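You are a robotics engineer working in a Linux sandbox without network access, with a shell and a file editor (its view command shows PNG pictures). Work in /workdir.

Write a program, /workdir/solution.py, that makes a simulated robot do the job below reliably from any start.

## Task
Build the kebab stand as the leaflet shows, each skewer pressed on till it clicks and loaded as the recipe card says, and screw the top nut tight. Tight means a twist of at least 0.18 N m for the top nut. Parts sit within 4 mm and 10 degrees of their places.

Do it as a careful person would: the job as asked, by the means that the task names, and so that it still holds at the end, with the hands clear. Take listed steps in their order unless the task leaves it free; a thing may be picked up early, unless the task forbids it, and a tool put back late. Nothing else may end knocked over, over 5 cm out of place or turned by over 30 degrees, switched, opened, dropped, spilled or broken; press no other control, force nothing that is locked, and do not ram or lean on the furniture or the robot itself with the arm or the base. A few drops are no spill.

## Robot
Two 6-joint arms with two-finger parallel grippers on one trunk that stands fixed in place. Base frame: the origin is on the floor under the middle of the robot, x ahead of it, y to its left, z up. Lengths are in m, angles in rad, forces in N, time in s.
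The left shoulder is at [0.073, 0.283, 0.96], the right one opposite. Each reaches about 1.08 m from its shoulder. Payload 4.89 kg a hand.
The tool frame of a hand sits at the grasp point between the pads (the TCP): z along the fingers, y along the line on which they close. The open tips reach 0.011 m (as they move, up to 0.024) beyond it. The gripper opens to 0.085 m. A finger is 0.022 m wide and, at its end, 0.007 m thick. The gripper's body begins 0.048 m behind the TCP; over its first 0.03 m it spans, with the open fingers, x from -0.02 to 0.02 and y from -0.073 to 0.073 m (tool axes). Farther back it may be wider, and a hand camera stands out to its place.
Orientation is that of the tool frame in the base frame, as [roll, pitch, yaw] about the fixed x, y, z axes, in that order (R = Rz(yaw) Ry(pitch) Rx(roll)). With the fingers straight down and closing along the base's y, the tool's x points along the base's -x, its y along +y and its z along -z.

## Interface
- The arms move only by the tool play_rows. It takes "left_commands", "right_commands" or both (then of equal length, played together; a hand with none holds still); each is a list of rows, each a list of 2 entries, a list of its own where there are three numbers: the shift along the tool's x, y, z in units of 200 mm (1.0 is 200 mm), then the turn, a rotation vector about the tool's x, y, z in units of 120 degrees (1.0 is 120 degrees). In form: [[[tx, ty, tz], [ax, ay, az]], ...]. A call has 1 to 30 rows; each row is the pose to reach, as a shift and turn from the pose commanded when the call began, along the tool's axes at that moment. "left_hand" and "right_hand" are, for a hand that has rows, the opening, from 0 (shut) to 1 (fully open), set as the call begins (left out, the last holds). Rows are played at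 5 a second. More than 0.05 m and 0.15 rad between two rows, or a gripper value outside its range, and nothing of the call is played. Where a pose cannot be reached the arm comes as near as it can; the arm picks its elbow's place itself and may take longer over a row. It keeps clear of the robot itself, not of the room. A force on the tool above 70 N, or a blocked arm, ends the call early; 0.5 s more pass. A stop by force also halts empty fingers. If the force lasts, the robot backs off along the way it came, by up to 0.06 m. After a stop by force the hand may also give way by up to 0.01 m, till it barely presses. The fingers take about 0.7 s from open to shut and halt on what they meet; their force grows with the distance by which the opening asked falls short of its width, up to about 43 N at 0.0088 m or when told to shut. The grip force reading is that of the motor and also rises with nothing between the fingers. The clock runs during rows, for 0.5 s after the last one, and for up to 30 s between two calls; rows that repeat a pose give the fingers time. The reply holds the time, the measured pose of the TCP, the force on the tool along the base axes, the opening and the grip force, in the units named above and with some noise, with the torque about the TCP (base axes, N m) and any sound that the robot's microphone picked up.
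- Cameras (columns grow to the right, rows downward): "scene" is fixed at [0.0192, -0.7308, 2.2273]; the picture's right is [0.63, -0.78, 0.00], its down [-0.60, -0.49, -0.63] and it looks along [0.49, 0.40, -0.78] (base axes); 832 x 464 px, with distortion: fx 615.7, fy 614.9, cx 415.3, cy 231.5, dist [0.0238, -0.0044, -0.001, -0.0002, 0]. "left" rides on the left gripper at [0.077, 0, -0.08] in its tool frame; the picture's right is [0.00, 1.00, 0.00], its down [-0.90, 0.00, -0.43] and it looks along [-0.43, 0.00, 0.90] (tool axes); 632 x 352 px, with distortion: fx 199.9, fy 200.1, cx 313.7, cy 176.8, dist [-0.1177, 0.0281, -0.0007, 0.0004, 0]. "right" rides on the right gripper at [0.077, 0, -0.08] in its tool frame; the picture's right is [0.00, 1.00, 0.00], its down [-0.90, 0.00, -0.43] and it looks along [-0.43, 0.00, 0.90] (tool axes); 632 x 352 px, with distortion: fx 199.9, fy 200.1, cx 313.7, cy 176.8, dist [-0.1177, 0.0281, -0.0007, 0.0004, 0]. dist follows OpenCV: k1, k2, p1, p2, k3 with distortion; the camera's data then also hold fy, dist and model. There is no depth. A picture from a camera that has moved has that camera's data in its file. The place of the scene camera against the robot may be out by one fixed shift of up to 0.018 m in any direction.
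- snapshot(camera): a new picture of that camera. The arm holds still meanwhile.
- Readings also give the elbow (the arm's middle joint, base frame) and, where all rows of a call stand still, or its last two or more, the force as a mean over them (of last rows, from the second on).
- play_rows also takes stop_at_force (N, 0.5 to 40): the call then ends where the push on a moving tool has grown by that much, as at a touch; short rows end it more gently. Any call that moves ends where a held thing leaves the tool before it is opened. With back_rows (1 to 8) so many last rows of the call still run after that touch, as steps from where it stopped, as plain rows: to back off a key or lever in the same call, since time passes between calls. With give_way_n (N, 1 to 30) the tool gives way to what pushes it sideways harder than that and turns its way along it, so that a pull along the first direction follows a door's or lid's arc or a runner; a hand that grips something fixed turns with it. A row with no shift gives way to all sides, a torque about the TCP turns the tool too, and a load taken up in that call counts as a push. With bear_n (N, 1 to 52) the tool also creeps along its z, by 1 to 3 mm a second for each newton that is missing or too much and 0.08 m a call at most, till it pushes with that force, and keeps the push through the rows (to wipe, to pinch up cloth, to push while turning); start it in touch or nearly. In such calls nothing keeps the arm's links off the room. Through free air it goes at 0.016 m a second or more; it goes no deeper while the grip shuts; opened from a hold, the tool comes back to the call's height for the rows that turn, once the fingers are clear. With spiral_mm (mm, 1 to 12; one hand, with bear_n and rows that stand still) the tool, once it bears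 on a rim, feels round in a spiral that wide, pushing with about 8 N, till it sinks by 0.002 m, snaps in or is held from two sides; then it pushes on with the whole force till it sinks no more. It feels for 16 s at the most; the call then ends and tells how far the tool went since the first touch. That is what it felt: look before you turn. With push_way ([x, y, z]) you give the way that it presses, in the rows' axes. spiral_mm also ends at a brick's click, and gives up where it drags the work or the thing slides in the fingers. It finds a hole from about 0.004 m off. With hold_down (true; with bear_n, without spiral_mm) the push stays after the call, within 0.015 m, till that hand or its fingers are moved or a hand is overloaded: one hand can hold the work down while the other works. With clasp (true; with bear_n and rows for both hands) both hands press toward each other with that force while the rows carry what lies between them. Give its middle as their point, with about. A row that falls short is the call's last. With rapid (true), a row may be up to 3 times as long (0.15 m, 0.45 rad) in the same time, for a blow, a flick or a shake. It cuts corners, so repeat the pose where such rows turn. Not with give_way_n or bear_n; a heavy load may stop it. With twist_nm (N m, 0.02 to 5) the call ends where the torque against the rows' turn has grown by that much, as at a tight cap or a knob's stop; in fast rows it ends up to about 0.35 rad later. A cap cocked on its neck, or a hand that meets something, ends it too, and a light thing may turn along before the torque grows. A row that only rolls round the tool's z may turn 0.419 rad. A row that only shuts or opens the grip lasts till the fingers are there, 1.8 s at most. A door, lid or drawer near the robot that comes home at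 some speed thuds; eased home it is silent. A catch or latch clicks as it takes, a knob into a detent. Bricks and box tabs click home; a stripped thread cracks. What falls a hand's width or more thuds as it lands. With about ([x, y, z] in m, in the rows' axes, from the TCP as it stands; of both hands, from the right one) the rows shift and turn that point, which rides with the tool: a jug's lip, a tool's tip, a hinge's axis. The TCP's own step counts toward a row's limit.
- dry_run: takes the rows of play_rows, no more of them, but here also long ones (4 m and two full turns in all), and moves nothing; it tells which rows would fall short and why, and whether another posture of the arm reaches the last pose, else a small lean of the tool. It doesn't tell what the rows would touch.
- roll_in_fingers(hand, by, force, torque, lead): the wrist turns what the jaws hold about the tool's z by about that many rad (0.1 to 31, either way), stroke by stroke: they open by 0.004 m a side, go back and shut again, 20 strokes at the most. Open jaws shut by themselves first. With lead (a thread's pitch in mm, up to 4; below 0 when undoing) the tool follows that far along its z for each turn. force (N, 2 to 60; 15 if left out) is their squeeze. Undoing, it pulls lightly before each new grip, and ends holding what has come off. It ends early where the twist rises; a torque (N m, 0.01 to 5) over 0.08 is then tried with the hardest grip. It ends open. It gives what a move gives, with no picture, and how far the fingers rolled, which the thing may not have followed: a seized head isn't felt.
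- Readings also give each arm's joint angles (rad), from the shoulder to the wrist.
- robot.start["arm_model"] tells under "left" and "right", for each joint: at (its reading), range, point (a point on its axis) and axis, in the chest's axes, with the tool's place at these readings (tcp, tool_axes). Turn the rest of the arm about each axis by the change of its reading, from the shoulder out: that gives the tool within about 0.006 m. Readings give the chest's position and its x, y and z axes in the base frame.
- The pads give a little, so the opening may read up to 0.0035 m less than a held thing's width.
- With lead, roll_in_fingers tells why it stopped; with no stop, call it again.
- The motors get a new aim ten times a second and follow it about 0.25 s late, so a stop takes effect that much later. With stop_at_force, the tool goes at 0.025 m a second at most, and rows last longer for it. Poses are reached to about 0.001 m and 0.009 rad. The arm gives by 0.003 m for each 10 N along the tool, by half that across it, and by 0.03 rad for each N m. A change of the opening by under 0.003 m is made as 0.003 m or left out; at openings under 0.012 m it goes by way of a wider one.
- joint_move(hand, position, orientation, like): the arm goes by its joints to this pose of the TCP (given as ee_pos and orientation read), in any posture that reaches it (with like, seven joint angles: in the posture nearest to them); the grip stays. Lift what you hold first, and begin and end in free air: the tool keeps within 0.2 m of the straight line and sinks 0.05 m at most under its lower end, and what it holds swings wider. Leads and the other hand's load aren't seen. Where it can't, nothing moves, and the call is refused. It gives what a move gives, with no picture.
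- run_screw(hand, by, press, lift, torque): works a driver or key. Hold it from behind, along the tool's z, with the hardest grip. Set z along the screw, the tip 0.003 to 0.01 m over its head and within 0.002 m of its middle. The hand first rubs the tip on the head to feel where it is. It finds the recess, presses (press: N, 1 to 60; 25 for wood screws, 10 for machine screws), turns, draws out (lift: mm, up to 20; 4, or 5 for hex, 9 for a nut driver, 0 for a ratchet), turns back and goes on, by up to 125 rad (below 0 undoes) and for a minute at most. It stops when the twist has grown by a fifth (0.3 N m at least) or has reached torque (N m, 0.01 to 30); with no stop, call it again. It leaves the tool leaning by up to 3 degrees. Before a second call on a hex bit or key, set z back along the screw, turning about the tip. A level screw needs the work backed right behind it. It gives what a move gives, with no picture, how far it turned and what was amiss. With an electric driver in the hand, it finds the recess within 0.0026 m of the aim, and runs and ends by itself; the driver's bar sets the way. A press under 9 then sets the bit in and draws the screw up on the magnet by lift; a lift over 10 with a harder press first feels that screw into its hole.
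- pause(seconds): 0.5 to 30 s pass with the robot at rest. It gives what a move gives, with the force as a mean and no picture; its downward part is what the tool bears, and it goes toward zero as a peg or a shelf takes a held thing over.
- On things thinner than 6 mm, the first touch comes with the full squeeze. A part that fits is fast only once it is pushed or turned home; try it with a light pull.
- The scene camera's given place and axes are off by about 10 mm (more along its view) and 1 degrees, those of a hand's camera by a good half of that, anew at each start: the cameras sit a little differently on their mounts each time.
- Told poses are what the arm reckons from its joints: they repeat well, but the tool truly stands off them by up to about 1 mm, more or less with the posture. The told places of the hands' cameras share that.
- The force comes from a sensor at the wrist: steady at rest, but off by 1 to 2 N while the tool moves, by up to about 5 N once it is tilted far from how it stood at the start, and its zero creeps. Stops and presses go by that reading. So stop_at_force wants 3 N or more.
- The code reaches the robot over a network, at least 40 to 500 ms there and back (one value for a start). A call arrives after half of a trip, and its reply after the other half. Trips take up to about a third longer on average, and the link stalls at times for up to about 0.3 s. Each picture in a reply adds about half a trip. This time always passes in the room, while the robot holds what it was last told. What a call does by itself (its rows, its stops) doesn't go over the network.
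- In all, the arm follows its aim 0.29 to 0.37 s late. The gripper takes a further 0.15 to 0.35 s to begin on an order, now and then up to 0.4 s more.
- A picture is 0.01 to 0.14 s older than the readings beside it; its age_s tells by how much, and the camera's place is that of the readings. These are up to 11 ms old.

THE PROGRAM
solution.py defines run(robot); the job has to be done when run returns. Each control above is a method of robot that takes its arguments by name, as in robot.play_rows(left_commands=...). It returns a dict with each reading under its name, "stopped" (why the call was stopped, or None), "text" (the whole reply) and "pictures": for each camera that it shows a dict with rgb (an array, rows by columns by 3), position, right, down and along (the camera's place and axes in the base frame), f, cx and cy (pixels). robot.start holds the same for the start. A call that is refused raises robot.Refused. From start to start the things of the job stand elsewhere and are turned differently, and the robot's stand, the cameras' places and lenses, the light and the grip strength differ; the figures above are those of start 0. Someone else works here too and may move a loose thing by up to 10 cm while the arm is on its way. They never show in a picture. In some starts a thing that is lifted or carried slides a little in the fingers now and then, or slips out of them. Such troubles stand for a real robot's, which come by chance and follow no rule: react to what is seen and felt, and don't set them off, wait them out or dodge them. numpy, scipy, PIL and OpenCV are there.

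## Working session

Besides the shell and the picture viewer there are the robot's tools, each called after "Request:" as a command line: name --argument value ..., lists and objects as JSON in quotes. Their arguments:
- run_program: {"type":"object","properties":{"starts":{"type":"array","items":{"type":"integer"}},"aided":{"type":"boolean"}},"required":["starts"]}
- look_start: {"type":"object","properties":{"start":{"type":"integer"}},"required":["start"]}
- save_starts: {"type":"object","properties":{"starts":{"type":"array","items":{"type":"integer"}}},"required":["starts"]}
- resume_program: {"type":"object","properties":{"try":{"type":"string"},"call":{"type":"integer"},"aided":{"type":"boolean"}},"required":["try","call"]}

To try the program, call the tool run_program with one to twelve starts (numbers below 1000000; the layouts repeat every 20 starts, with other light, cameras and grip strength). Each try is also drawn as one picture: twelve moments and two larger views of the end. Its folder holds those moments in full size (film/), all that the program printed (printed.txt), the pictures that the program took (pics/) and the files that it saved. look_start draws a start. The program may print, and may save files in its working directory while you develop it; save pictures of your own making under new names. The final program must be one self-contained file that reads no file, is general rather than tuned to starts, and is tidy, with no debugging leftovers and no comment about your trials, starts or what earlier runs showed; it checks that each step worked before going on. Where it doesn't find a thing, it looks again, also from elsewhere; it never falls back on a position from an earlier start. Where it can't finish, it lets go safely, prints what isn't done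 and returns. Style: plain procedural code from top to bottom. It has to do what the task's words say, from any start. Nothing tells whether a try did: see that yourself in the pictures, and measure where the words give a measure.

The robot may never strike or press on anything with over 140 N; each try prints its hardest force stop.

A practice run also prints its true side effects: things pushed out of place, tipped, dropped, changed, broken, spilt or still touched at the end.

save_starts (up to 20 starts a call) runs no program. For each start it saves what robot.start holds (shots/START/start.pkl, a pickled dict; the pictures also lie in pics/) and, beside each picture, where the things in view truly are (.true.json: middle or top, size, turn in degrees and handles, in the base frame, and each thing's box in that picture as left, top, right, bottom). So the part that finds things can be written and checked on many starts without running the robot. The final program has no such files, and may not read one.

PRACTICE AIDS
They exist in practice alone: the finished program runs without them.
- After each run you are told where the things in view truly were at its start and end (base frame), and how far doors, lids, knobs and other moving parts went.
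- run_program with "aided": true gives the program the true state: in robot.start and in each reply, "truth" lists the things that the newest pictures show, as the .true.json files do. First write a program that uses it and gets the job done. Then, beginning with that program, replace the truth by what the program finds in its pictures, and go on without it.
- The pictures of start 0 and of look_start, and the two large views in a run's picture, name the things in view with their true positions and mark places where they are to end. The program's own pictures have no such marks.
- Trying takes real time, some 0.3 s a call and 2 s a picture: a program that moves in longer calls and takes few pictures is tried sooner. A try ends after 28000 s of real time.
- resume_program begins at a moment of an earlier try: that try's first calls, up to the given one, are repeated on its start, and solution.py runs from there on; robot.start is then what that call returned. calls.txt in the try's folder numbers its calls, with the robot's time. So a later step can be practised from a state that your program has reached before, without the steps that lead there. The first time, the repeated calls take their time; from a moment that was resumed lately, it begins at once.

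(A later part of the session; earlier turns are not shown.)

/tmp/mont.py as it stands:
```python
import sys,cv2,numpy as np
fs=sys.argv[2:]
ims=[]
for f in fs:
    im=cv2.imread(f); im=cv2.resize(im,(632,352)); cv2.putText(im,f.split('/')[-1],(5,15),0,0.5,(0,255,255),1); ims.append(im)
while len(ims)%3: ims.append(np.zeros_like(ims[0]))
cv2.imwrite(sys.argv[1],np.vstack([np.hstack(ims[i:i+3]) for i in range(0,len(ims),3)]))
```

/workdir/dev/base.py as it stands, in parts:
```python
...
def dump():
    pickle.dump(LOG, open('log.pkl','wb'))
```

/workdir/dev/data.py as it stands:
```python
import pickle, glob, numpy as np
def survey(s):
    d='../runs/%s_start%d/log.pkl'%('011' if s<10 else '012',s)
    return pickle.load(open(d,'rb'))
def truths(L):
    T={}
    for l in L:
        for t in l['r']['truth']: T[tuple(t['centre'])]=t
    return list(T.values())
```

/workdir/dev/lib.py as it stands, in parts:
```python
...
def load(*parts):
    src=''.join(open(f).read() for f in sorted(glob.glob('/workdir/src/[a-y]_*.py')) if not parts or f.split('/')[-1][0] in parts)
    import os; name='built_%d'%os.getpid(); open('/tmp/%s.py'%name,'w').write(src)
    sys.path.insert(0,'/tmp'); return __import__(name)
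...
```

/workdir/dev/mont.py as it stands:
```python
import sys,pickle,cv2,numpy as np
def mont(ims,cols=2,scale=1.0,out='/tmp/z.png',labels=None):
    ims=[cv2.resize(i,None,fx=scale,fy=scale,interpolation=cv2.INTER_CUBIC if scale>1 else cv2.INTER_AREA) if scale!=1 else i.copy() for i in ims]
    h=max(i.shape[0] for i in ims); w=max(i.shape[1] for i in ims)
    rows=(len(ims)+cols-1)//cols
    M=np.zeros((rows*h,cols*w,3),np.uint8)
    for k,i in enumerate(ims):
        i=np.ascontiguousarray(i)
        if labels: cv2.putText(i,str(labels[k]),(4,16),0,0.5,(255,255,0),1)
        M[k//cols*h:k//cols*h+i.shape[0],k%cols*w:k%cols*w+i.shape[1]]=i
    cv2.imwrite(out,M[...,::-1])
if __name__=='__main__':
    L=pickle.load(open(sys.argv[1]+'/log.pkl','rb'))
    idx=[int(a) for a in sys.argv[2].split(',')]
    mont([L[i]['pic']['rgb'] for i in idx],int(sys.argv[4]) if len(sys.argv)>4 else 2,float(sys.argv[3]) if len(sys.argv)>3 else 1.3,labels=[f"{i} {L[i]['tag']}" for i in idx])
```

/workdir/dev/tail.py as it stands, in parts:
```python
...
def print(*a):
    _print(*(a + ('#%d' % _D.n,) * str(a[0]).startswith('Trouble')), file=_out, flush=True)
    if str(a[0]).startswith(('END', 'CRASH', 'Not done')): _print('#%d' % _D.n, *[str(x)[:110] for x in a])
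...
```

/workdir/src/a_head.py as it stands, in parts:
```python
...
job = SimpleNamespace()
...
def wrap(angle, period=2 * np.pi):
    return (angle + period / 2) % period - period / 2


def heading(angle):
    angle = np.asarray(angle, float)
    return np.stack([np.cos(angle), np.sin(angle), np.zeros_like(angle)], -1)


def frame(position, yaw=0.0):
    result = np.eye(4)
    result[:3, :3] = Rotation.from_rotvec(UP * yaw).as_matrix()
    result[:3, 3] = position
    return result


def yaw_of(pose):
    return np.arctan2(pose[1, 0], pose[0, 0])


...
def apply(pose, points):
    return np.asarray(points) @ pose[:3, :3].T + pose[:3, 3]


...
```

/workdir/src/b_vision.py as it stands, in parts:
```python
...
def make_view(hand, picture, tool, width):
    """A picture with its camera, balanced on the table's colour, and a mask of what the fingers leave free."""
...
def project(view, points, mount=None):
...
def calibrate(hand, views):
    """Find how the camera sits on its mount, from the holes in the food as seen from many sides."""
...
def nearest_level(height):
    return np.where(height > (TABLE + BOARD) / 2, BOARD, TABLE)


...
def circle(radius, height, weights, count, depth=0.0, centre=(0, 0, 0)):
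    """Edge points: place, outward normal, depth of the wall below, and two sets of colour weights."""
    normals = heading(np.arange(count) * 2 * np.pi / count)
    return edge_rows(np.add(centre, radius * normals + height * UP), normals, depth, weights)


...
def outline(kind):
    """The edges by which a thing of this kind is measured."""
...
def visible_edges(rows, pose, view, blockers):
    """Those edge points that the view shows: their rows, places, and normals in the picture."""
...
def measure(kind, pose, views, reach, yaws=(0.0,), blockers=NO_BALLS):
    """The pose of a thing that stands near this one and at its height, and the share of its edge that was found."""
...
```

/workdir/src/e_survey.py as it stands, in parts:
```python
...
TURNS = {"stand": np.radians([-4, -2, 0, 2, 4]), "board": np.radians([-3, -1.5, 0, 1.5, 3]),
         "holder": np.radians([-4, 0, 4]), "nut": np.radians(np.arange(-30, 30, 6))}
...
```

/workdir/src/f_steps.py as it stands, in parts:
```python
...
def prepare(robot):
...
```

```bash
cd /workdir; cp dev/solution_055.py solution.py; sed -n '118,174p' solution.py; sed -n '380,406p' solution.py; sed -n '440,595p' solution.py; sed -n '776,800p' solution.py; sed -n '1324,1341p' solution.py; cat runs/055_start2005/pics/662_right.json; cat dev/lib.py | head -60; cat dev/zoom.py
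```

```text
def make_view(hand, picture, tool, width):
    """A picture with its camera, balanced on the table's colour, and a mask of what the fingers leave free."""
    axes = Rotation.from_matrix(np.column_stack([picture["right"], picture["down"], picture["along"]]))
    view = SimpleNamespace(
        hand=hand, tool=tool, axes=axes.as_matrix(), position=np.array(picture["position"]),
        focal=np.array([picture["f"], picture["fy"]]), centre=np.array([picture["cx"], picture["cy"]]),
        dist=picture["dist"], rgb=picture["rgb"].astype(np.float32))
    mask = np.ones(view.rgb.shape[:2], np.uint8)
    mask[-40:] = 0
    pad = width / 2
    sections = [(0.013, pad - 0.001, pad + 0.010, finger_reach(width) + 0.002),     # half width, y from, y to, z
                (0.014, pad - 0.001, pad + 0.018, -0.015), (0.021, 0.0, pad + 0.036, -0.05)]
    for side, pair in itertools.product((1, -1), zip(sections, sections[1:])):
        corners = [(x, side * y, z) for half, inner, outer, z in pair for x in (-half, half) for y in (inner, outer)]
        pixels = project(view, apply(tool, corners))
        cv2.fillConvexPoly(mask, cv2.convexHull(pixels.astype(np.int32)), 0)
    view.mask = cv2.erode(mask, np.ones((7, 7)), borderValue=0)

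    pixels = project(view, ground_grid(0.01, TABLE))
    colours = sample(view.rgb, pixels)[sample(view.mask, pixels) > 0] + 1
    redness = np.log(colours[:, 0] / colours[:, 2])
    bluish = (redness > -0.8) & (redness < -0.05)
    if bluish.sum() < 10:
        raise Trouble(f"the {hand} camera does not see the table")
    table = np.median(colours[bluish & (redness < np.percentile(redness[bluish], 15) + 0.15)], 0)
    job.casts[hand].append(table / table[2])
    balanced = view.rgb * (TABLE_COLOUR / np.median(job.casts[hand], 0) / table[2]).astype(np.float32)
    view.rgb = np.where(view.rgb > 250, balanced.max(-1, keepdims=True), balanced)      # overexposure takes no tint
    return view


def camera(view, mount=None):
    """Place and axes of a view's camera, corrected for how it sits on its mount."""
    mount = job.mount[view.hand] if mount is None else mount
    return view.position + view.axes @ mount[:3], view.axes @ Rotation.from_rotvec(mount[3:]).as_matrix()


def project(view, points, mount=None):
    position, axes = camera(view, mount)
    local = (np.asarray(points) - position) @ axes
    flat = local[..., :2] / np.maximum(local[..., 2:], 1e-6)
    flat /= np.maximum(np.linalg.norm(flat, axis=-1, keepdims=True) / 2.4, 1)
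    x, y = flat[..., 0], flat[..., 1]
    k1, k2, p1, p2, k3 = view.dist
    r2 = x * x + y * y
    radial = 1 + r2 * (k1 + r2 * (k2 + r2 * k3))
    bent = np.stack([x * radial + 2 * p1 * x * y + p2 * (r2 + 2 * x * x),
                     y * radial + p1 * (r2 + 2 * y * y) + 2 * p2 * x * y], -1)
    return bent * view.focal + view.centre


def sample(image, pixels):
    grid = pixels.reshape(len(pixels), -1, 2).astype(np.float32)
    values = cv2.remap(image, grid, None, cv2.INTER_LINEAR)
    return values.reshape(pixels.shape[:-1] + image.shape[2:])




def calibrate(hand, views):
    """Find how the camera sits on its mount, from the holes in the food as seen from many sides."""
    maps = colour_maps(views, 0.76)
    near_pieces = food_candidates(maps, 3, maps["grid"][..., 0] < 1.05)
    foods = [(*place, SIZE[kind][1] - HOLE_SHADE) for kind, place in near_pieces]
    heights = np.reshape(foods, (-1, 3))[:, 2]
    tops = np.reshape(foods, (-1, 3)) + (TABLE + BOARD) / 2 * UP
    unknowns = np.concatenate([job.mount[hand], tops.ravel()])
    for reach, level_weight in ((0.022, 0), (0.01, 0), (0.004, 600)):
        misses = hole_errors(views, unknowns[6:].reshape(-1, 3), reach)
        if len(misses(tops)) < 40:
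            raise Trouble(f"the {hand} camera sees too little of the food to be calibrated")

        def errors(values):
            points = values[6:].reshape(-1, 3)
            bases = points[:, 2] - heights
            return np.concatenate([misses(points, values[:6]), 5 * values[:6], 5 * (points - tops).ravel(),
                                   level_weight * (bases - nearest_level(bases))])

        unknowns = least_squares(errors, unknowns, loss="cauchy", f_scale=60 * reach, x_scale=0.001, max_nfev=40).x
        job.mount[hand] = unknowns[:6]
    if np.median(abs(misses(unknowns[6:].reshape(-1, 3)))) > 0.3:
        raise Trouble(f"the pictures of the {hand} camera do not agree with each other")


WALL = {  # radius of a round thing's outline, and the heights of its lower and upper edge
    "corn": (0.023, 0.0025, 0.0254), "onion": (0.0215, 0.0034, 0.0167), "courgette": (0.020, 0.001, 0.0187),
    "tomato": (0.0185, 0.003, 0.0198), "cup": (0.027, 0.0055, 0.0207),
}


def circle(radius, height, weights, count, depth=0.0, centre=(0, 0, 0)):
    """Edge points: place, outward normal, depth of the wall below, and two sets of colour weights."""
    normals = heading(np.arange(count) * 2 * np.pi / count)
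    return edge_rows(np.add(centre, radius * normals + height * UP), normals, depth, weights)


def straight(start, end, weights, count, depth=0.0):
    """Edge points along a line that has the thing on its left."""
    normal = np.cross(np.subtract(end, start), UP)
    return edge_rows(np.linspace(start, end, count), normal / np.linalg.norm(normal), depth, weights)


def edge_rows(points, normals, depth, weights):
    rows = np.zeros((len(points), 13))
    rows[:, :3], rows[:, 3:6], rows[:, 6], rows[:, 7:] = points, normals, depth, np.resize(weights, 6)
    return rows


def turned_copies(rows, count):
    copies = []
    for step in range(count):
        turn = frame(0, step * 2 * np.pi / count)
        copies.append(np.column_stack([apply(turn, rows[:, :3]), apply(turn, rows[:, 3:6]), rows[:, 6:]]))
    return np.concatenate(copies)


def outline(kind):
    """The edges by which a thing of this kind is measured."""
    radius, height = SIZE[kind]
    if kind in WALL:
        rim, low, high = WALL[kind]
        parts = [circle(rim, high, INSIDE[kind], 32, depth=high - low), circle(0.0033, height - HOLE_SHADE, DARKER, 36)]
    elif kind == "skewer":
        parts = [circle(radius, FOOT_HEIGHT, (GREY_ON_BLUE, INSIDE["foot"]), 40)]
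    elif kind == "nut":
        flat = straight((0.0153, -0.006, height), (0.0153, 0.006, height), INSIDE["nut"], 7, depth=0.012)
        parts = [turned_copies(flat, 6)]
    elif kind == "holder":
        arm = [circle(0.0091, 0.004, GREY_ON_BLUE, 16, centre=(PEG_RADIUS, 0, 0))[np.r_[0:6, 11:16]],
               straight((0.018, -0.005, 0.004), (0.041, -0.005, 0.004), GREY_ON_BLUE, 8),
               straight((0.041, 0.005, 0.004), (0.018, 0.005, 0.004), GREY_ON_BLUE, 8)]
        parts = [turned_copies(np.concatenate(arm), 3), circle(radius, height, GREY_ON_BLUE, 24),
                 circle(0.003, height, DARKER, 16)]
    elif kind == "board":
        corners = [(x * BOARD_HALF[0], y * BOARD_HALF[1], height) for x, y in ((1, 1), (-1, 1), (-1, -1), (1, -1))]
        parts = [straight(corners[side - 1], corners[side], GREY_ON_BLUE, 30, depth=height) for side in range(4)]
    else:
        near, far, half, top = 0.109, 0.144, 0.0125, 0.0226
        parts = [circle(radius, 0.0191, GREY_ON_BLUE, 120)[4:-3],
                 straight((near, -half, top), (far, -half, top), INSIDE["handle"], 16, depth=0.0096),
                 straight((far, half, top), (near, half, top), INSIDE["handle"], 16, depth=0.0096)]
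    return np.concatenate(parts)


def visible_edges(rows, pose, view, blockers):
    """Those edge points that the view shows: their rows, places, and normals in the picture."""
    points, normals = apply(pose, rows[:, :3]), rows[:, 3:6] @ pose[:3, :3].T
    eye = camera(view)[0]
    facing = np.sum((eye - points) * normals, 1) > 0
    points -= (facing * rows[:, 6])[:, None] * pose[:3, 2]
    pixels = project(view, points)
    tangents = project(view, points + 1e-4 * np.cross(pose[:3, 2], normals)) - pixels
    across = tangents[:, ::-1] * [1, -1] / np.maximum(np.linalg.norm(tangents, axis=1, keepdims=True), 1e-12)
    across *= np.sign(np.sum((project(view, points + 1e-4 * normals) - pixels) * across, 1))[:, None]
    distance = np.linalg.norm(points - eye, axis=1)
    along = (points - eye) / distance[:, None] @ (blockers[:, :3] - eye).T
    miss = np.sum((blockers[:, :3] - eye) ** 2, 1) - along ** 2
    hidden = ((miss < (blockers[:, 3] + 0.002) ** 2) & (along > 0) & (along < distance[:, None] - 0.01)).any(1)
    shown = (sample(view.mask, pixels) > 0) & ~hidden
    return rows[shown], points[shown], across[shown]


def edge_strength(rows, view, pixels, across):
    """How sharply the colour turns into the thing's at these pixels, given as [edge point, trial, 2]."""
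    step = 0.75 * across[:, None]
    change = sample(view.rgb, pixels - step) - sample(view.rgb, pixels + step)
    return np.einsum("ntc,nkc->ntk", change, rows[:, 7:].reshape(-1, 2, 3)).max(-1)


def search_pose(rows, pose, views, blockers, shifts, yaws=(0.0,)):
    """The best of the poses that differ from the given one by one of the shifts and one of the yaws."""
    best = (-np.inf, pose)
    for yaw in yaws:
        trial, score = pose @ frame(0, yaw), np.zeros(len(shifts))
        for view in views:
            shown, points, across = visible_edges(rows, trial, view, blockers)
            if len(shown):
                strength = edge_strength(shown, view, project(view, points[:, None] + shifts), across)
                score += np.tanh(strength / 0.06).sum(0)
        if score.max() > best[0]:
            best = (score.max(), frame(shifts[score.argmax()]) @ trial)
    return best[1]


def fit_pose(rows, pose, views, blockers, freedoms):
    """Slide and turn a thing till its edges lie on those in the views.

    Each freedom is a shift and a turn about the thing's origin, in the base's axes. Returns the pose, the
    share of the visible edge that was found, and how many edge points that is.
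    """
    freedoms, offsets, pose = np.array(freedoms, float), np.linspace(-3, 3, 13), pose.copy()
    for tolerance in (2.0, 1.5, 1.0, 0.7, 0.6, 0.6):
        misses, slopes, weights = [np.zeros(0)], [np.zeros((0, len(freedoms)))], [np.zeros(0)]
        for view in views:
            shown, points, across = visible_edges(rows, pose, view, blockers)
            if not len(shown):
                continue
            pixels = project(view, points)
            strength = edge_strength(shown, view, pixels[:, None] + offsets[:, None] * across[:, None], across)
            peak = 1 + (strength * np.exp(-(offsets / (2.5 * tolerance)) ** 2 / 2))[:, 1:-1].argmax(1)
            around = [strength[np.arange(len(peak)), peak + step] for step in (-1, 0, 1)]
            misses.append(offsets[peak] + 0.5 * peak_offset(*around))
            weights.append(np.clip(around[1] / 0.03 - 0.3, 0, 1))
            motion = freedoms[:, :3] + np.cross(freedoms[:, 3:], (points - pose[:3, 3])[:, None])
            moved = project(view, points[:, None] + 1e-5 * motion) - pixels[:, None]
            slopes.append(np.einsum("nfc,nc->nf", moved, across) / 1e-5)
        misses, slopes, weights = map(np.concatenate, (misses, slopes, weights))
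        robust = weights / (1 + (misses / tolerance) ** 2) ** 2
        damping = np.diag(np.where(freedoms[:, :3].any(1), 1e5, 10))
        step = np.linalg.solve(slopes.T * robust @ slopes + damping, slopes.T @ (robust * misses)) @ freedoms
        pose[:3, :3] = Rotation.from_rotvec(step[3:]).as_matrix() @ pose[:3, :3]
        pose[:3, 3] += step[:3]
    found = np.sum(weights * (abs(misses) < 1.2))
    return pose, found / max(len(misses), 1), found


def measure(kind, pose, views, reach, yaws=(0.0,), blockers=NO_BALLS):
    """The pose of a thing that stands near this one and at its height, and the share of its edge that was found."""
    rows = outline(kind)
    shifts = ground_grid(max(reach / 12, 0.0007), 0.0, reach * np.array([-1, 1.01, -1, 1.01])).reshape(-1, 3)
    pose = search_pose(rows, pose, views, blockers, shifts, yaws)
    freedoms = np.eye(6)[[0, 1, 5] if len(yaws) > 1 else [0, 1]]
    pose, share, found = fit_pose(rows, pose, views, blockers, freedoms)
    return pose, min(share, 3 * found / len(rows))


def shows(view, kind, pose, blockers):
    """Whether the view shows a thing of this kind at this pose."""
    if kind not in FOODS:
        return measure(kind, pose, [view], 0.002, blockers=blockers)[1] > 0.5
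    radius, height = SIZE[kind]
    top = visible_edges(circle(0.75 * radius, height, DARKER, 36), pose, view, blockers)[1]
    return len(top) > 8 and colour_classes(sample(view.rgb, project(view, top)[None]))[kind].mean() > 0.35


# ---------------------------------------------------------------- the recipe card

FOOD_HUES = {"corn": (35, 85, 0.25), "onion": (265, 335, 0.15), "courgette": (90, 170, 0.16), "tomato": (-20, 20, 0.3)}


                return nodes[route[1:]]
            open_nodes.remove(route[-1])
            for index in open_nodes:
                total = length + way_length(nodes[route[-1]], nodes[index]) + 0.05
                heapq.heappush(queue, (total + 2 * way_length(nodes[index], goal), total, route + [index]))
    raise Trouble(f"the {hand} hand has no clear way to where it has to go")


# ---------------------------------------------------------------- choosing how to take a thing

TILTS = np.radians([0, -5, 5, -10, -15, 10, -20, -25, 15, -32, -39, -46])
YAWS = np.radians(np.arange(-210, 211, 10))
STROKE = np.pi / 3                          # the nut is turned by whole flats


def grip_poses(kind, places, yaws, tilt):
    """Hand poses that hold a thing which stands at these places, as [place, yaw, 5]."""
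    height, depth = GRIP[kind][:2]
    poses = np.zeros((len(places), len(yaws), 5))
    poses[..., 3], poses[..., 4] = yaws, tilt
    poses[..., :3] = np.array(places)[:, None] + (height + 0.008 * abs(np.sin(tilt)) * (depth > 0)) * UP
    poses[..., :3] -= depth * tool_frames(poses)[..., :3, 2]
    return poses


def survey():
    """Look over the whole table with both hands, each time from other places, and note where everything is."""
    views = []
    for hand in sorted(SIDE, key=lambda hand: hand != job.hand):
        set_opening(hand, 0.085)
        poses = np.add(SURVEY[hand], OTHER_PLACES[job.surveys % len(OTHER_PLACES)])
        for pose in poses[clearance(hand, poses, 0.085, obstacles()) > 0.01]:
            travel(hand, pose)
            views.append(look(hand))
    job.surveys += 1
    for hand in SIDE.keys() - job.calibrated:
        calibrate(hand, [view for view in views if view.hand == hand])
        job.calibrated.add(hand)
    take_stock(views)
    job.first_views = job.first_views or views
    return views


{"position": [0.9085, -0.4176, 0.8473], "right": [-0.2343, 0.9721, -0.0012], "down": [0.8369, 0.2024, 0.5086], "along": [0.4946, 0.1183, -0.8611], "f": 199.9, "cx": 313.7, "cy": 176.8, "fy": 200.1, "dist": [-0.1177, 0.0281, -0.0007, 0.0004, 0], "model": "radial", "age_s": 0.094}import sys,glob,pickle,numpy as np
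from data import *
from mont import mont
def load(*parts):
    src=''.join(open(f).read() for f in sorted(glob.glob('/workdir/src/[a-y]_*.py')) if not parts or f.split('/')[-1][0] in parts)
    import os; name='built_%d'%os.getpid(); open('/tmp/%s.py'%name,'w').write(src)
    sys.path.insert(0,'/tmp'); return __import__(name)
def reset(S):
    S.job.mount={h:np.zeros(6) for h in S.SIDE}; S.job.casts={h:[] for h in S.SIDE}
np.set_printoptions(suppress=True,precision=4,linewidth=200)
KIND={'kebab':'stand','butter':'cup','three-armed':'holder','upright':'skewer'}
def kind_of(t): n=t['name'].split()[0]; return KIND.get(n,n)
import pickle,numpy as np,glob,sys,cv2
from lib import *
S=load()
def zoom(run,lo,hi,pt,half,count=4,px=300):
    out=[]
    for f in sorted(glob.glob('../runs/%s/v*.pk'%run)):
        n=int(f[-7:-3])
        if not lo<=n<=hi: continue
        d=pickle.load(open(f,'rb')); vars(S.job).update(d['job']); v=S.make_view(d['hand'],d['pic'],d['tool'],d['width'])
        p=S.project(v,np.array(pt,float)[None,None]); o=S.camera(v)[0]-pt; dist=np.linalg.norm(o)
        if not S.sample(v.mask,p)[0,0]: continue
        r=int(200*half/dist)+2; c=p[0,0]; im=cv2.getRectSubPix(d['pic']['rgb'],(2*r,2*r),(float(c[0]),float(c[1])))
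        out.append((dist,n,cv2.resize(im,(px,px),interpolation=cv2.INTER_CUBIC)))
    out.sort(key=lambda o:o[0]); return out[:count]
if __name__=='__main__':
    ims=[]
    for a in sys.argv[1:]:
        run,lo,hi,x,y,z,half=a.split(',')
        ims+=zoom(run,int(lo),int(hi),[float(x),float(y),float(z)],float(half))
    mont([i[2] for i in ims],4,1.0,labels=[i[1] for i in ims])
```

Request:
save_starts --starts '[2003,2004,2005,2007,2008,2009,2010,2011,2012,2013,2015,2016]'

```text
shots/2003: start.pkl, pics/000_scene.true.json, pics/000_right.true.json, pics/000_left.true.json
shots/2004: start.pkl, pics/000_scene.true.json, pics/000_right.true.json, pics/000_left.true.json
shots/2005: start.pkl, pics/000_scene.true.json, pics/000_right.true.json, pics/000_left.true.json
shots/2007: start.pkl, pics/000_scene.true.json, pics/000_right.true.json, pics/000_left.true.json
shots/2008: start.pkl, pics/000_scene.true.json, pics/000_right.true.json, pics/000_left.true.json
shots/2009: start.pkl, pics/000_scene.true.json, pics/000_right.true.json, pics/000_left.true.json
shots/2010: start.pkl, pics/000_scene.true.json, pics/000_right.true.json, pics/000_left.true.json
shots/2011: start.pkl, pics/000_scene.true.json, pics/000_right.true.json, pics/000_left.true.json
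shots/2012: start.pkl, pics/000_scene.true.json, pics/000_right.true.json, pics/000_left.true.json
shots/2013: start.pkl, pics/000_scene.true.json, pics/000_right.true.json, pics/000_left.true.json
shots/2015: start.pkl, pics/000_scene.true.json, pics/000_right.true.json, pics/000_left.true.json
shots/2016: start.pkl, pics/000_scene.true.json, pics/000_right.true.json, pics/000_left.true.json
```

```bash
cd /workdir; grep -n '"nut"' solution.py | head -30; sed -n '430,440p' solution.py; sed -n '242,268p' solution.py; cat dev/tail.py | head -90; ls -d runs/0[45]* | wc -l; for d in runs/0[45]*; do n=$(ls $d | grep -c '^v.*pk'); [ $n -gt 80 ] && echo -n "${d#runs/} "; done
```

```text
32:    "skewer": (0.011, 0.132), "holder": (0.012, 0.018), "cup": (0.027, 0.022), "nut": (0.017, 0.028),
41:POST_PARTS = ("holder", "cup", "nut")
263:        colour = maps[{"nut": "dark", "skewer": "grey"}.get(kind, kind)]
438:    "nut": (0.2, -0.2, -0.8), "foot": (-0.62, 0.0, 1.0),
480:    elif kind == "nut":
481:        flat = straight((0.0153, -0.006, height), (0.0153, 0.006, height), INSIDE["nut"], 7, depth=0.012)
624:    "cup": (0.010, 0.015, 0.054, 0.048), "nut": (0.017, 0.015, 0.033, 0.0),
813:    if thing.kind == "nut":
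828:    if kind == "nut":
928:END_RADII = {"skewer": (0.011, 0.001), "nut": (0.012, 0.017)}       # at the underside and the top, where they differ
1002:    hole_shown = (-facing if kind == "nut" else abs(facing)).clip(0)
1088:STATIONS = {"skewer": np.arange(0.03, 0.12, 0.01), "nut": (0.017, 0.023)}       # where along it a thing may be held
1288:         "holder": np.radians([-4, 0, 4]), "nut": np.radians(np.arange(-30, 30, 6))}
1572:    for kind in ("skewer", *FOODS, "cup", "nut"):
1574:            if kind in FOODS and not seen_standing(thing, views) or kind == "nut" and kind in job.dropped:
1623:        if height < rim - (0.003 if thing.kind == "nut" else 0.006):
1735:    hand, width, step = nut.plan.hand, GRIP["nut"][2], STROKE / 4
1758:        close_on(hand, "nut")
1764:    if nut.kind == "nut":
1766:        grip(nut, nut.plan.hand, grip_poses("nut", [nut.pose[:3, 3]], [yaw], nut.plan.tilt)[0, 0], hover=0.03)
1768:        nut = fetch("nut")
1771:        close_on(nut.plan.hand, "nut")

# ---------------------------------------------------------------- measuring things by their edges

DARKER = (-0.4, -0.4, -0.2)
GREY_ON_BLUE = (1.4, 0.0, -0.83)
INSIDE = {  # weights of red, green and blue that make a thing stand out from what lies round it
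    "corn": (0.5, 0.5, -1.0), "onion": (1.2, -1.4, 0.2), "courgette": (-0.2, 1.3, -1.1),
    "tomato": (1.0, -0.5, -0.5), "cup": (1.0, -0.3, -0.7), "handle": (-1.3, 1.0, 0.0),
    "nut": (0.2, -0.2, -0.8), "foot": (-0.62, 0.0, 1.0),
}
WALL = {  # radius of a round thing's outline, and the heights of its lower and upper edge
def likeness(kind, maps):
    """How much each place of the maps looks like a thing of this kind, and the thing's yaw there."""
    if kind == "stand":
        yaws = np.radians(np.arange(0, 360, 6))
        pan = ring_mean(1 - maps["table"], 0.06, 0.09) * (0.5 + ring_mean(maps["table"], 0.095, 0.11)) / 1.5
        scores = [pan * bar_mean(maps["handle"], [yaw], 0.112, 0.148, 0.01) for yaw in yaws]
    elif kind == "board":
        yaws = np.radians(np.arange(0, 180, 3))
        covered = sum(maps[name] for name in FOODS + ("grey",)).clip(0, 1) * maps["seen"]
        scores = [2.3 * bar_mean(covered, [yaw], -0.15, 0.15, 0.13)
                  - 1.3 * bar_mean(1 - maps["table"], [yaw], -0.175, 0.175, 0.155) for yaw in yaws]
    elif kind == "rack":
        yaws = np.radians(np.arange(0, 180, 4))
        scores = [bar_mean(maps["rack"], [yaw], -0.075, 0.075, 0.025) for yaw in yaws]
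    elif kind == "holder":
        yaws, arms, covered = np.radians(np.arange(0, 120, 5)), np.radians([0, 120, 240]), 1 - maps["table"]
        scores = [bar_mean(maps["grey"] + 0.5 * covered, yaw + arms, 0, 0.058, 0.004)
                  - bar_mean(0.5 * maps["grey"] + 1.5 * covered, yaw + arms + np.pi, 0.025, 0.06, 0.012)
                  for yaw in yaws]
    else:
        yaws, radius = [0.0], SIZE[kind][0]
        colour = maps[{"nut": "dark", "skewer": "grey"}.get(kind, kind)]
        scores = [ring_mean(colour, {"corn": 0.016}.get(kind, 0.005), radius)
                  - 1.5 * ring_mean(colour, radius + 0.012, radius + 0.02)]
    return np.max(scores, 0), np.asarray(yaws)[np.argmax(scores, 0)]




# ======================================================================= DEV ONLY
import pickle as _pk, time as _tm, functools as _ft
np.set_printoptions(suppress=True, precision=4, linewidth=220)
_D = SimpleNamespace(n=0, truth={}, views=0, t0=_tm.time(), last=None, ctx='', lastview=None)
_KIND = {'top': 'nut', 'kebab': 'stand', 'butter': 'cup', 'three-armed': 'holder', 'upright': 'skewer'}
def _kind(t):
    n = t['name'].split()[0]; return _KIND.get(n, n)
class _Proxy:
    def __init__(s, robot): s.robot = robot; s.start = robot.start; s.Refused = robot.Refused
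    def __getattr__(s, name):
        def call(**kw):
            import sys; who = sys._getframe(2).f_code.co_name
            _D.n += 1
            r = getattr(s.robot, name)(**kw)
            if name == 'snapshot': _D.last = r
            else:
                h = 'left' if 'left_commands' in kw else 'right'
                ex = {k: (np.round(v, 3) if k != 'push_way' else '') for k, v in kw.items() if not k.endswith('commands')}
                if ex or r['stopped'] or r.get('heard') or who == 'wait' or getattr(_D, 'all', 0):
                    print('  #%d t%.0f %s' % (_D.n, r['clock'], h[0]), ' '.join('%s=%s' % (k.split('_')[-1 if k.endswith('hand') else 0], v) for k, v in ex.items()), np.array(r[h + '_ee_pos']), 'F', r[h + '_wrist_force'], 'Tz', r[h + '_ft_torque'][2], 'w', r[h + '_gripper_width'], r[h + '_gripper_force'],
                          ('STOP ' + r['stopped'].split(':', 1)[-1][:38]) if r['stopped'] else '', r.get('heard') or '')
            return r
        return call
def _true_base(t):
    k = _kind(t); c = np.array(t['centre']); a = np.radians(t['yaw'])
    if k == 'stand': c -= 0.0295 * heading(a)
    if k == 'holder': c -= 0.013 * heading(a + np.pi / 2); a += np.pi / 2
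    return c, a
def _err(kind, pose):
    tr = [t for t in (_D.last or {}).get('truth', []) if _kind(t) == kind]
    if not tr: return 'no truth'
    mid = apply(pose, [0, 0, SIZE[kind][1] / 2]); t = min(tr, key=lambda t: np.linalg.norm(_true_base(t)[0] - mid)); c, a = _true_base(t)
    return 'err %s%s tilt %s' % (((mid - c) * 1000).round(1), ' yaw %.1f' % np.degrees(wrap(yaw_of(pose) - a, 2 * np.pi / 3)) if kind in ('stand', 'holder') else '', t['tilt'])
def _state():
    return {k: v for k, v in vars(job).items() if k not in ('robot', 'reply', 'first_views')}
_look = look
def look(hand):
    import sys
    pic = job.robot.snapshot(camera=hand)["pictures"][hand]
    view = make_view(hand, pic, job.tool[hand], job.width[hand]); _D.views += 1
    ctx = sys._getframe(1).f_code.co_name
    _pk.dump(dict(n=_D.n, ctx=ctx, hand=hand, pic=dict(pic), tool=job.tool[hand], width=job.width[hand], truth=_D.last.get('truth'), job=_state()), open('v%04d.pk' % _D.n, 'wb'))
    if job.held: print('  #%d held %s in %s:' % (_D.n, job.held.kind, ctx), _err(job.held.kind, held_pose(hand)))
    for t in _D.last.get('truth') or []:
        k = _kind(t); on = np.linalg.norm(_true_base(t)[0][:2] - job.stand.pose[:2, 3]) < 0.1
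        if ctx == 'survey' and job.surveys and k != 'stand' and (t['tilt'] > 24 or on and t['foot_top_z'][0] < (0.745 if k == 'skewer' else 0.76) or not on and t['foot_top_z'][0] > 0.752):
            key = (k, tuple(np.round(t['centre'], 2)))
            if key not in _D.truth: _D.truth[key] = 1; print('ODD #%d' % _D.n, k, t['centre'], 'tilt', t['tilt'], 'yaw', t['yaw'], t['foot_top_z'], 'pan' * int(on))
    return view
_measure = measure
def measure(kind, pose, views, *a, **k):
    p, q = _measure(kind, pose, views, *a, **k)
    if len(views) == 1 and _D.ctx != 'take_stock': print('  #%d measure %s q%.2f moved %s %.1f' % (_D.n, kind, q, ((p - pose)[:3, 3] * 1000).round(1), np.degrees(wrap(yaw_of(p) - yaw_of(pose)))), _err(kind, p))
    return p, q
def _wrap(name, show=lambda *a: ''):
    f = globals()[name]
    def g(*a, **k):
        if name.startswith(('fit_', 'clear_')): _pk.dump(_state(), open('s%04d.pk' % _D.n, 'wb'))
        print('#%d real %.0f %s' % (_D.n, _tm.time() - _D.t0, name.upper()), show(*a)); _D.ctx = name
        r = f(*a, **k); _D.ctx = ''
        if name == 'take_stock': print('   mount', job.mount, '\n   ', ' '.join('%s%s%s' % (t.kind[:3], t.pose[:2, 3].round(3), '/' * int(lean_of(t.pose) > 0.1)) for t in job.things if not t.placed or t is job.stand))
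        return r
    globals()[name] = g
for _n in ('survey', 'take_stock', 'clear_behind_stand', 'screw_tight', 'back_off'): _wrap(_n)
for _n in ('fit_food', 'fit_on_post', 'fit_skewer', 'fit_nut'): _wrap(_n, lambda *a: a)
_wrap('take', lambda t, p: '%s %s %s tilt %.0f yaw %.0f -> %.0f %s rel %.3f cost %.1f' % (t.kind, t.pose[:3, 3].round(3), p.hand, np.degrees(p.tilt), np.degrees(p.grip[3]), np.degrees(p.yaw), 'stand' if p.goal.on_stand else p.goal.place, p.release, p.cost))
_run = run
_out = open('log.txt', 'w'); _print = print
def print(*a):
    _print(*(a + ('#%d' % _D.n,) * str(a[0]).startswith('Trouble')), file=_out, flush=True)
    if str(a[0]).startswith(('END', 'CRASH', 'Not done')): _print('#%d' % _D.n, *[str(x)[:110] for x in a])
def run(robot):
    import traceback
    try: _run(_Proxy(robot))
    except Exception as e: print('CRASH', repr(e)); print(' ' + traceback.format_exc())
    try: verdict = _verdict(robot)
    except Exception as e: verdict = repr(e)
    print('END real %.0f' % (_tm.time() - _D.t0), verdict)
def _verdict(robot):
    tr = robot.snapshot(camera='scene').get('truth')
    if not tr: return ''
    for t in (_D.last or {}).get('truth', []):
        if not any(u['name'] == t['name'] and np.linalg.norm(np.subtract(u['centre'], t['centre'])) < 0.01 for u in tr): tr.append(t)
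    c, a = _true_base([t for t in tr if _kind(t) == 'stand'][0]); want = [('holder', [*c[:2], 0.869]), ('cup', [*c[:2], 0.889])]
    for peg, col in enumerate(job.recipe):
        z = 0.768
        for k in col: want.append((k, [*(c + 0.052 * heading(a + PEG_ANGLES[peg]))[:2], z + SIZE[k][1] / 2])); z += SIZE[k][1]
    bad = []
75
040_start1040 040_start1041 040_start1042 040_start1043 040_start1044 040_start1045 040_start1046 040_start1047 040_start1048 040_start1049 040_start1050 040_start1051 052_start0 052_start1004 052_start1005 052_start1015 052_start1017 052_start1022 052_start1027 052_start1041 052_start1045 052_start1052 052_start1053 052_start6 054_start1022 054_start1054 054_start1055 054_start1056 054_start1057 054_start1058 054_start1059 054_start1060 054_start1061 054_start1062 054_start1063 054_start6 
```

```bash
cd /workdir/dev; cat > n1.py <<'E'
# collect nut cases: hover view, in-finger view, over-post view
import pickle,glob,json,cv2,re,os
from lib import *
S=load()
cases=[]
for d in sorted(glob.glob('../runs/0[2-5]*')):
    fs=sorted(glob.glob(d+'/v*.pk'))
    if len(fs)<3: continue
    try: ds=[pickle.load(open(f,'rb')) for f in fs[-3:]]
    except Exception as e: continue
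    h=ds[2]['job'].get('held')
    if not h or h.kind!='nut': continue
    cases.append(dict(name=d[8:],ds=ds))
def cam(p):
    T=np.eye(4); T[:3,:3]=S.Rotation.from_matrix(np.column_stack([p['right'],p['down'],p['along']])).as_matrix(); T[:3,3]=p['position']; return T
for d in sorted(glob.glob('../runs/055*')):
    st=pickle.load(open('../shots/%s/start.pkl'%d[-4:],'rb'))
    class R: start=st
    S.prepare(R)
    rel={h:np.linalg.inv(cam(st['pictures'][h]))@S.job.tool[h] for h in S.SIDE}
    fs=sorted([f for f in glob.glob(d+'/pics/*.png') if not os.path.basename(f).startswith('000')],key=lambda f:int(os.path.basename(f).split('_')[0]))
    def get(f,w):
        p=json.load(open(f[:-3]+'json')); p['rgb']=cv2.imread(f)[...,::-1].copy(); h='left' if 'left' in f else 'right'
        return dict(hand=h,pic=p,tool=cam(p)@rel[h],width=w)
    sv=[get(f,0.085) for f in fs[:18]]; vs=[S.make_view(x['hand'],x['pic'],x['tool'],x['width']) for x in sv]
    for h in S.SIDE: S.calibrate(h,[v for v in vs if v.hand==h])
    trip=[fs[-3:]]+([[d+'/pics/%d_right.png'%n for n in (656,662,666)]] if '2005' in d else [])
    for k,t in enumerate(trip):
        ds=[get(f,w) for f,w in zip(t,(0.033+S.PLAY,0.0335,0.0335))]
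        for x in ds: x['job']=dict(mount={h:m.copy() for h,m in S.job.mount.items()},casts={h:list(c) for h,c in S.job.casts.items()})
        cases.append(dict(name=d[8:]+'ab'[k],ds=ds))
pickle.dump(cases,open('/tmp/nuts.pk','wb')); print(len(cases),[c['name'] for c in cases])
E
python3 n1.py
cat > n2.py <<'E'
import pickle,cv2
from lib import *
S=load()
cases=pickle.load(open('/tmp/nuts.pk','rb'))
ims=[];lab=[]
for c in cases:
    vs=[]
    for d in c['ds']: vars(S.job).update(d['job']); vs.append(S.make_view(d['hand'],d['pic'],d['tool'],d['width']))
    T=vs[1].tool; tilt=np.arctan2(-T[2,0],-T[2,2]); yaw=np.arctan2(-T[0,1],T[1,1])
    p=S.apply(T,[0,0,0.015]); z=S.nearest_level(p[2]-0.017-0.008*abs(np.sin(tilt)))
    nominal=S.frame([*p[:2],z],yaw+np.pi/2)
    q,sh=S.measure('nut',nominal,[vs[1]],0.004,S.TURNS['nut'])
    e=(q-nominal)[:3,3]; e=[e@S.heading(yaw),e@S.heading(yaw+np.pi/2)]
    g=c['ds'][2]['job'].get('grasp'); 
    print(c['name'],'tilt %.0f z %.3f'%(np.degrees(tilt),z),(np.array(e)*1000).round(1),'yaw %.1f'%np.degrees(S.wrap(S.yaw_of(q)-yaw-np.pi/2,np.pi/3)),'q %.2f'%sh)
    v=vs[1]; cc=S.project(v,S.apply(nominal,[[0,0,0.02]]))[0]; k=4
    im=cv2.resize(cv2.getRectSubPix((np.clip(v.rgb,0,1)**0.6*255).astype(np.uint8),(90,90),tuple(map(float,cc))),None,fx=k,fy=k,interpolation=cv2.INTER_CUBIC)
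    for px in S.project(v,S.visible_edges(S.outline('nut'),q,v,S.NO_BALLS)[1]): cv2.circle(im,tuple(((px-cc+45)*k-0.5).round().astype(int)),1,(255,255,0),-1)
    ims.append(im); lab.append(c['name'])
mont(ims[-15:],5,1.0,labels=lab[-15:])
E
python3 n2.py
```

```text
63 ['026_start0', '026_start11', '026_start12', '026_start13', '026_start14', '026_start15', '026_start2', '026_start5', '026_start6', '026_start9', '034_start1004', '034_start1006', '034_start1014', '034_start1019', '034_start1027', '034_start1036', '034_start1038', '040_start1040', '040_start1041', '040_start1042', '040_start1043', '040_start1044', '040_start1046', '040_start1047', '040_start1048', '040_start1049', '040_start1050', '040_start1051', '052_start0', '052_start1004', '052_start1015', '052_start1017', '052_start1022', '052_start1027', '052_start1041', '052_start1045', '052_start1052', '052_start1053', '054_start1022', '054_start1054', '054_start1055', '054_start1056', '054_start1057', '054_start1058', '054_start1059', '054_start1060', '054_start1061', '054_start1062', '054_start1063', '054_start6', '055_start2003a', '055_start2004a', '055_start2005a', '055_start2005b', '055_start2007a', '055_start2008a', '055_start2009a', '055_start2010a', '055_start2011a', '055_start2012a', '055_start2013a', '055_start2015a', '055_start2016a']
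026_start0 tilt 5 z 0.740 [ 0.2 -0.1] yaw 0.6 q 0.92
026_start11 tilt -0 z 0.740 [-0.3  0.3] yaw 0.3 q 0.95
026_start12 tilt -0 z 0.740 [0.2 0.4] yaw 1.2 q 0.70
026_start13 tilt -0 z 0.740 [-0.8  0.7] yaw -0.0 q 0.55
026_start14 tilt -0 z 0.740 [-0.4  1.1] yaw 1.3 q 0.77
026_start15 tilt 10 z 0.740 [0.3 0.1] yaw 0.5 q 0.90
026_start2 tilt 0 z 0.740 [-0.9  0.3] yaw 1.4 q 0.72
026_start5 tilt 5 z 0.740 [-0.3  0. ] yaw -0.4 q 0.88
026_start6 tilt -0 z 0.740 [-0.2  0.2] yaw 0.3 q 0.82
026_start9 tilt 0 z 0.740 [-0.4  0.1] yaw 0.1 q 0.80
034_start1004 tilt -0 z 0.740 [0.1 0.2] yaw -0.3 q 0.73
034_start1006 tilt -0 z 0.740 [-0.8  0.6] yaw 0.9 q 0.70
034_start1014 tilt -0 z 0.740 [-0.4  1.1] yaw -0.6 q 0.68
034_start1019 tilt -0 z 0.740 [-0.   0.1] yaw 1.4 q 0.77
034_start1027 tilt 0 z 0.740 [-0.4  0.1] yaw 1.5 q 0.74
034_start1036 tilt 5 z 0.740 [0.4 0.2] yaw 0.5 q 0.85
034_start1038 tilt 0 z 0.740 [-0.2  0.7] yaw -0.1 q 0.67
040_start1040 tilt 5 z 0.740 [-0.1  0.5] yaw 0.3 q 0.90
040_start1041 tilt -0 z 0.740 [-0.   0.4] yaw 0.8 q 0.88
040_start1042 tilt -0 z 0.740 [-0.1  0.4] yaw -1.0 q 0.82
040_start1043 tilt -0 z 0.740 [-0.1  1. ] yaw 1.2 q 0.83
040_start1044 tilt -0 z 0.740 [-1.1  0.8] yaw 0.0 q 0.72
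040_start1046 tilt -0 z 0.740 [0.  0.2] yaw -0.1 q 0.84
040_start1047 tilt -0 z 0.740 [-0.3  0.5] yaw 0.1 q 0.69
040_start1048 tilt 0 z 0.740 [ 0.6 -0. ] yaw -0.5 q 0.81
040_start1049 tilt 0 z 0.740 [-0.7  0.1] yaw 2.0 q 0.68
040_start1050 tilt 0 z 0.740 [-0.7 -0.1] yaw 0.2 q 0.64
040_start1051 tilt 0 z 0.740 [0.1 0.3] yaw -1.5 q 0.91
052_start0 tilt 5 z 0.740 [ 0.1 -0.2] yaw 0.5 q 0.96
052_start1004 tilt 0 z 0.740 [-0.4  0.5] yaw 0.5 q 0.73
052_start1015 tilt 10 z 0.740 [0.7 0.4] yaw -0.7 q 0.89
052_start1017 tilt 5 z 0.740 [ 0.2 -0. ] yaw -0.3 q 0.92
052_start1022 tilt -1 z 0.740 [0.1 0.4] yaw -0.3 q 0.82
052_start1027 tilt 0 z 0.740 [-0.8  0.1] yaw 1.8 q 0.71
052_start1041 tilt -0 z 0.740 [0.7 0.1] yaw -0.2 q 0.88
052_start1045 tilt 5 z 0.740 [-0.7  1.9] yaw 0.2 q 0.60
052_start1052 tilt 0 z 0.740 [0.3 0.2] yaw 1.2 q 0.70
052_start1053 tilt -0 z 0.740 [-0.6  0.2] yaw 2.0 q 0.64
054_start1022 tilt 0 z 0.740 [-0.1  0.6] yaw -0.4 q 0.83
054_start1054 tilt -0 z 0.740 [-0.1  0.9] yaw 0.5 q 0.84
054_start1055 tilt 10 z 0.740 [0.8 0.8] yaw -1.0 q 0.92
054_start1056 tilt 5 z 0.740 [-0.   0.2] yaw 0.2 q 0.95
054_start1057 tilt 5 z 0.740 [0.  0.6] yaw 0.2 q 0.95
054_start1058 tilt -0 z 0.740 [-0.8 -0.3] yaw 1.0 q 0.79
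054_start1059 tilt -0 z 0.740 [-0.8 -0.2] yaw 1.2 q 0.84
054_start1060 tilt 5 z 0.740 [0.7 0.3] yaw -0.6 q 0.90
054_start1061 tilt 0 z 0.740 [-0.5  0.1] yaw 0.4 q 0.86
054_start1062 tilt -0 z 0.740 [-0.6  0.6] yaw -0.2 q 0.84
054_start1063 tilt 0 z 0.740 [-0.6  0.4] yaw 0.2 q 0.81
054_start6 tilt -0 z 0.740 [-0.1  0.6] yaw 0.5 q 0.83
055_start2003a tilt 0 z 0.740 [0.8 0.3] yaw 1.1 q 0.92
055_start2004a tilt 0 z 0.740 [-1.1  0.6] yaw -0.3 q 0.97
055_start2005a tilt 5 z 0.740 [ 2.  -3.9] yaw 15.1 q 0.35
055_start2005b tilt 5 z 0.740 [ 3.6 -1.6] yaw 16.3 q 0.45
055_start2007a tilt -0 z 0.740 [-0.   0.8] yaw 1.3 q 0.69
055_start2008a tilt 0 z 0.740 [-0.3  0.2] yaw 0.6 q 0.92
055_start2009a tilt 0 z 0.740 [-0.3  0.1] yaw -0.1 q 0.82
055_start2010a tilt 0 z 0.740 [-0.   0.8] yaw -0.4 q 0.92
055_start2011a tilt -0 z 0.740 [-0.2  0.8] yaw 2.9 q 0.68
055_start2012a tilt 0 z 0.740 [-0.4  1. ] yaw 1.7 q 0.84
055_start2013a tilt 0 z 0.740 [-1.1  0.9] yaw -1.4 q 0.57
055_start2015a tilt 10 z 0.740 [0.8 0.1] yaw -0.3 q 0.88
055_start2016a tilt 15 z 0.740 [-0.2  0.7] yaw -0.5 q 0.98
```

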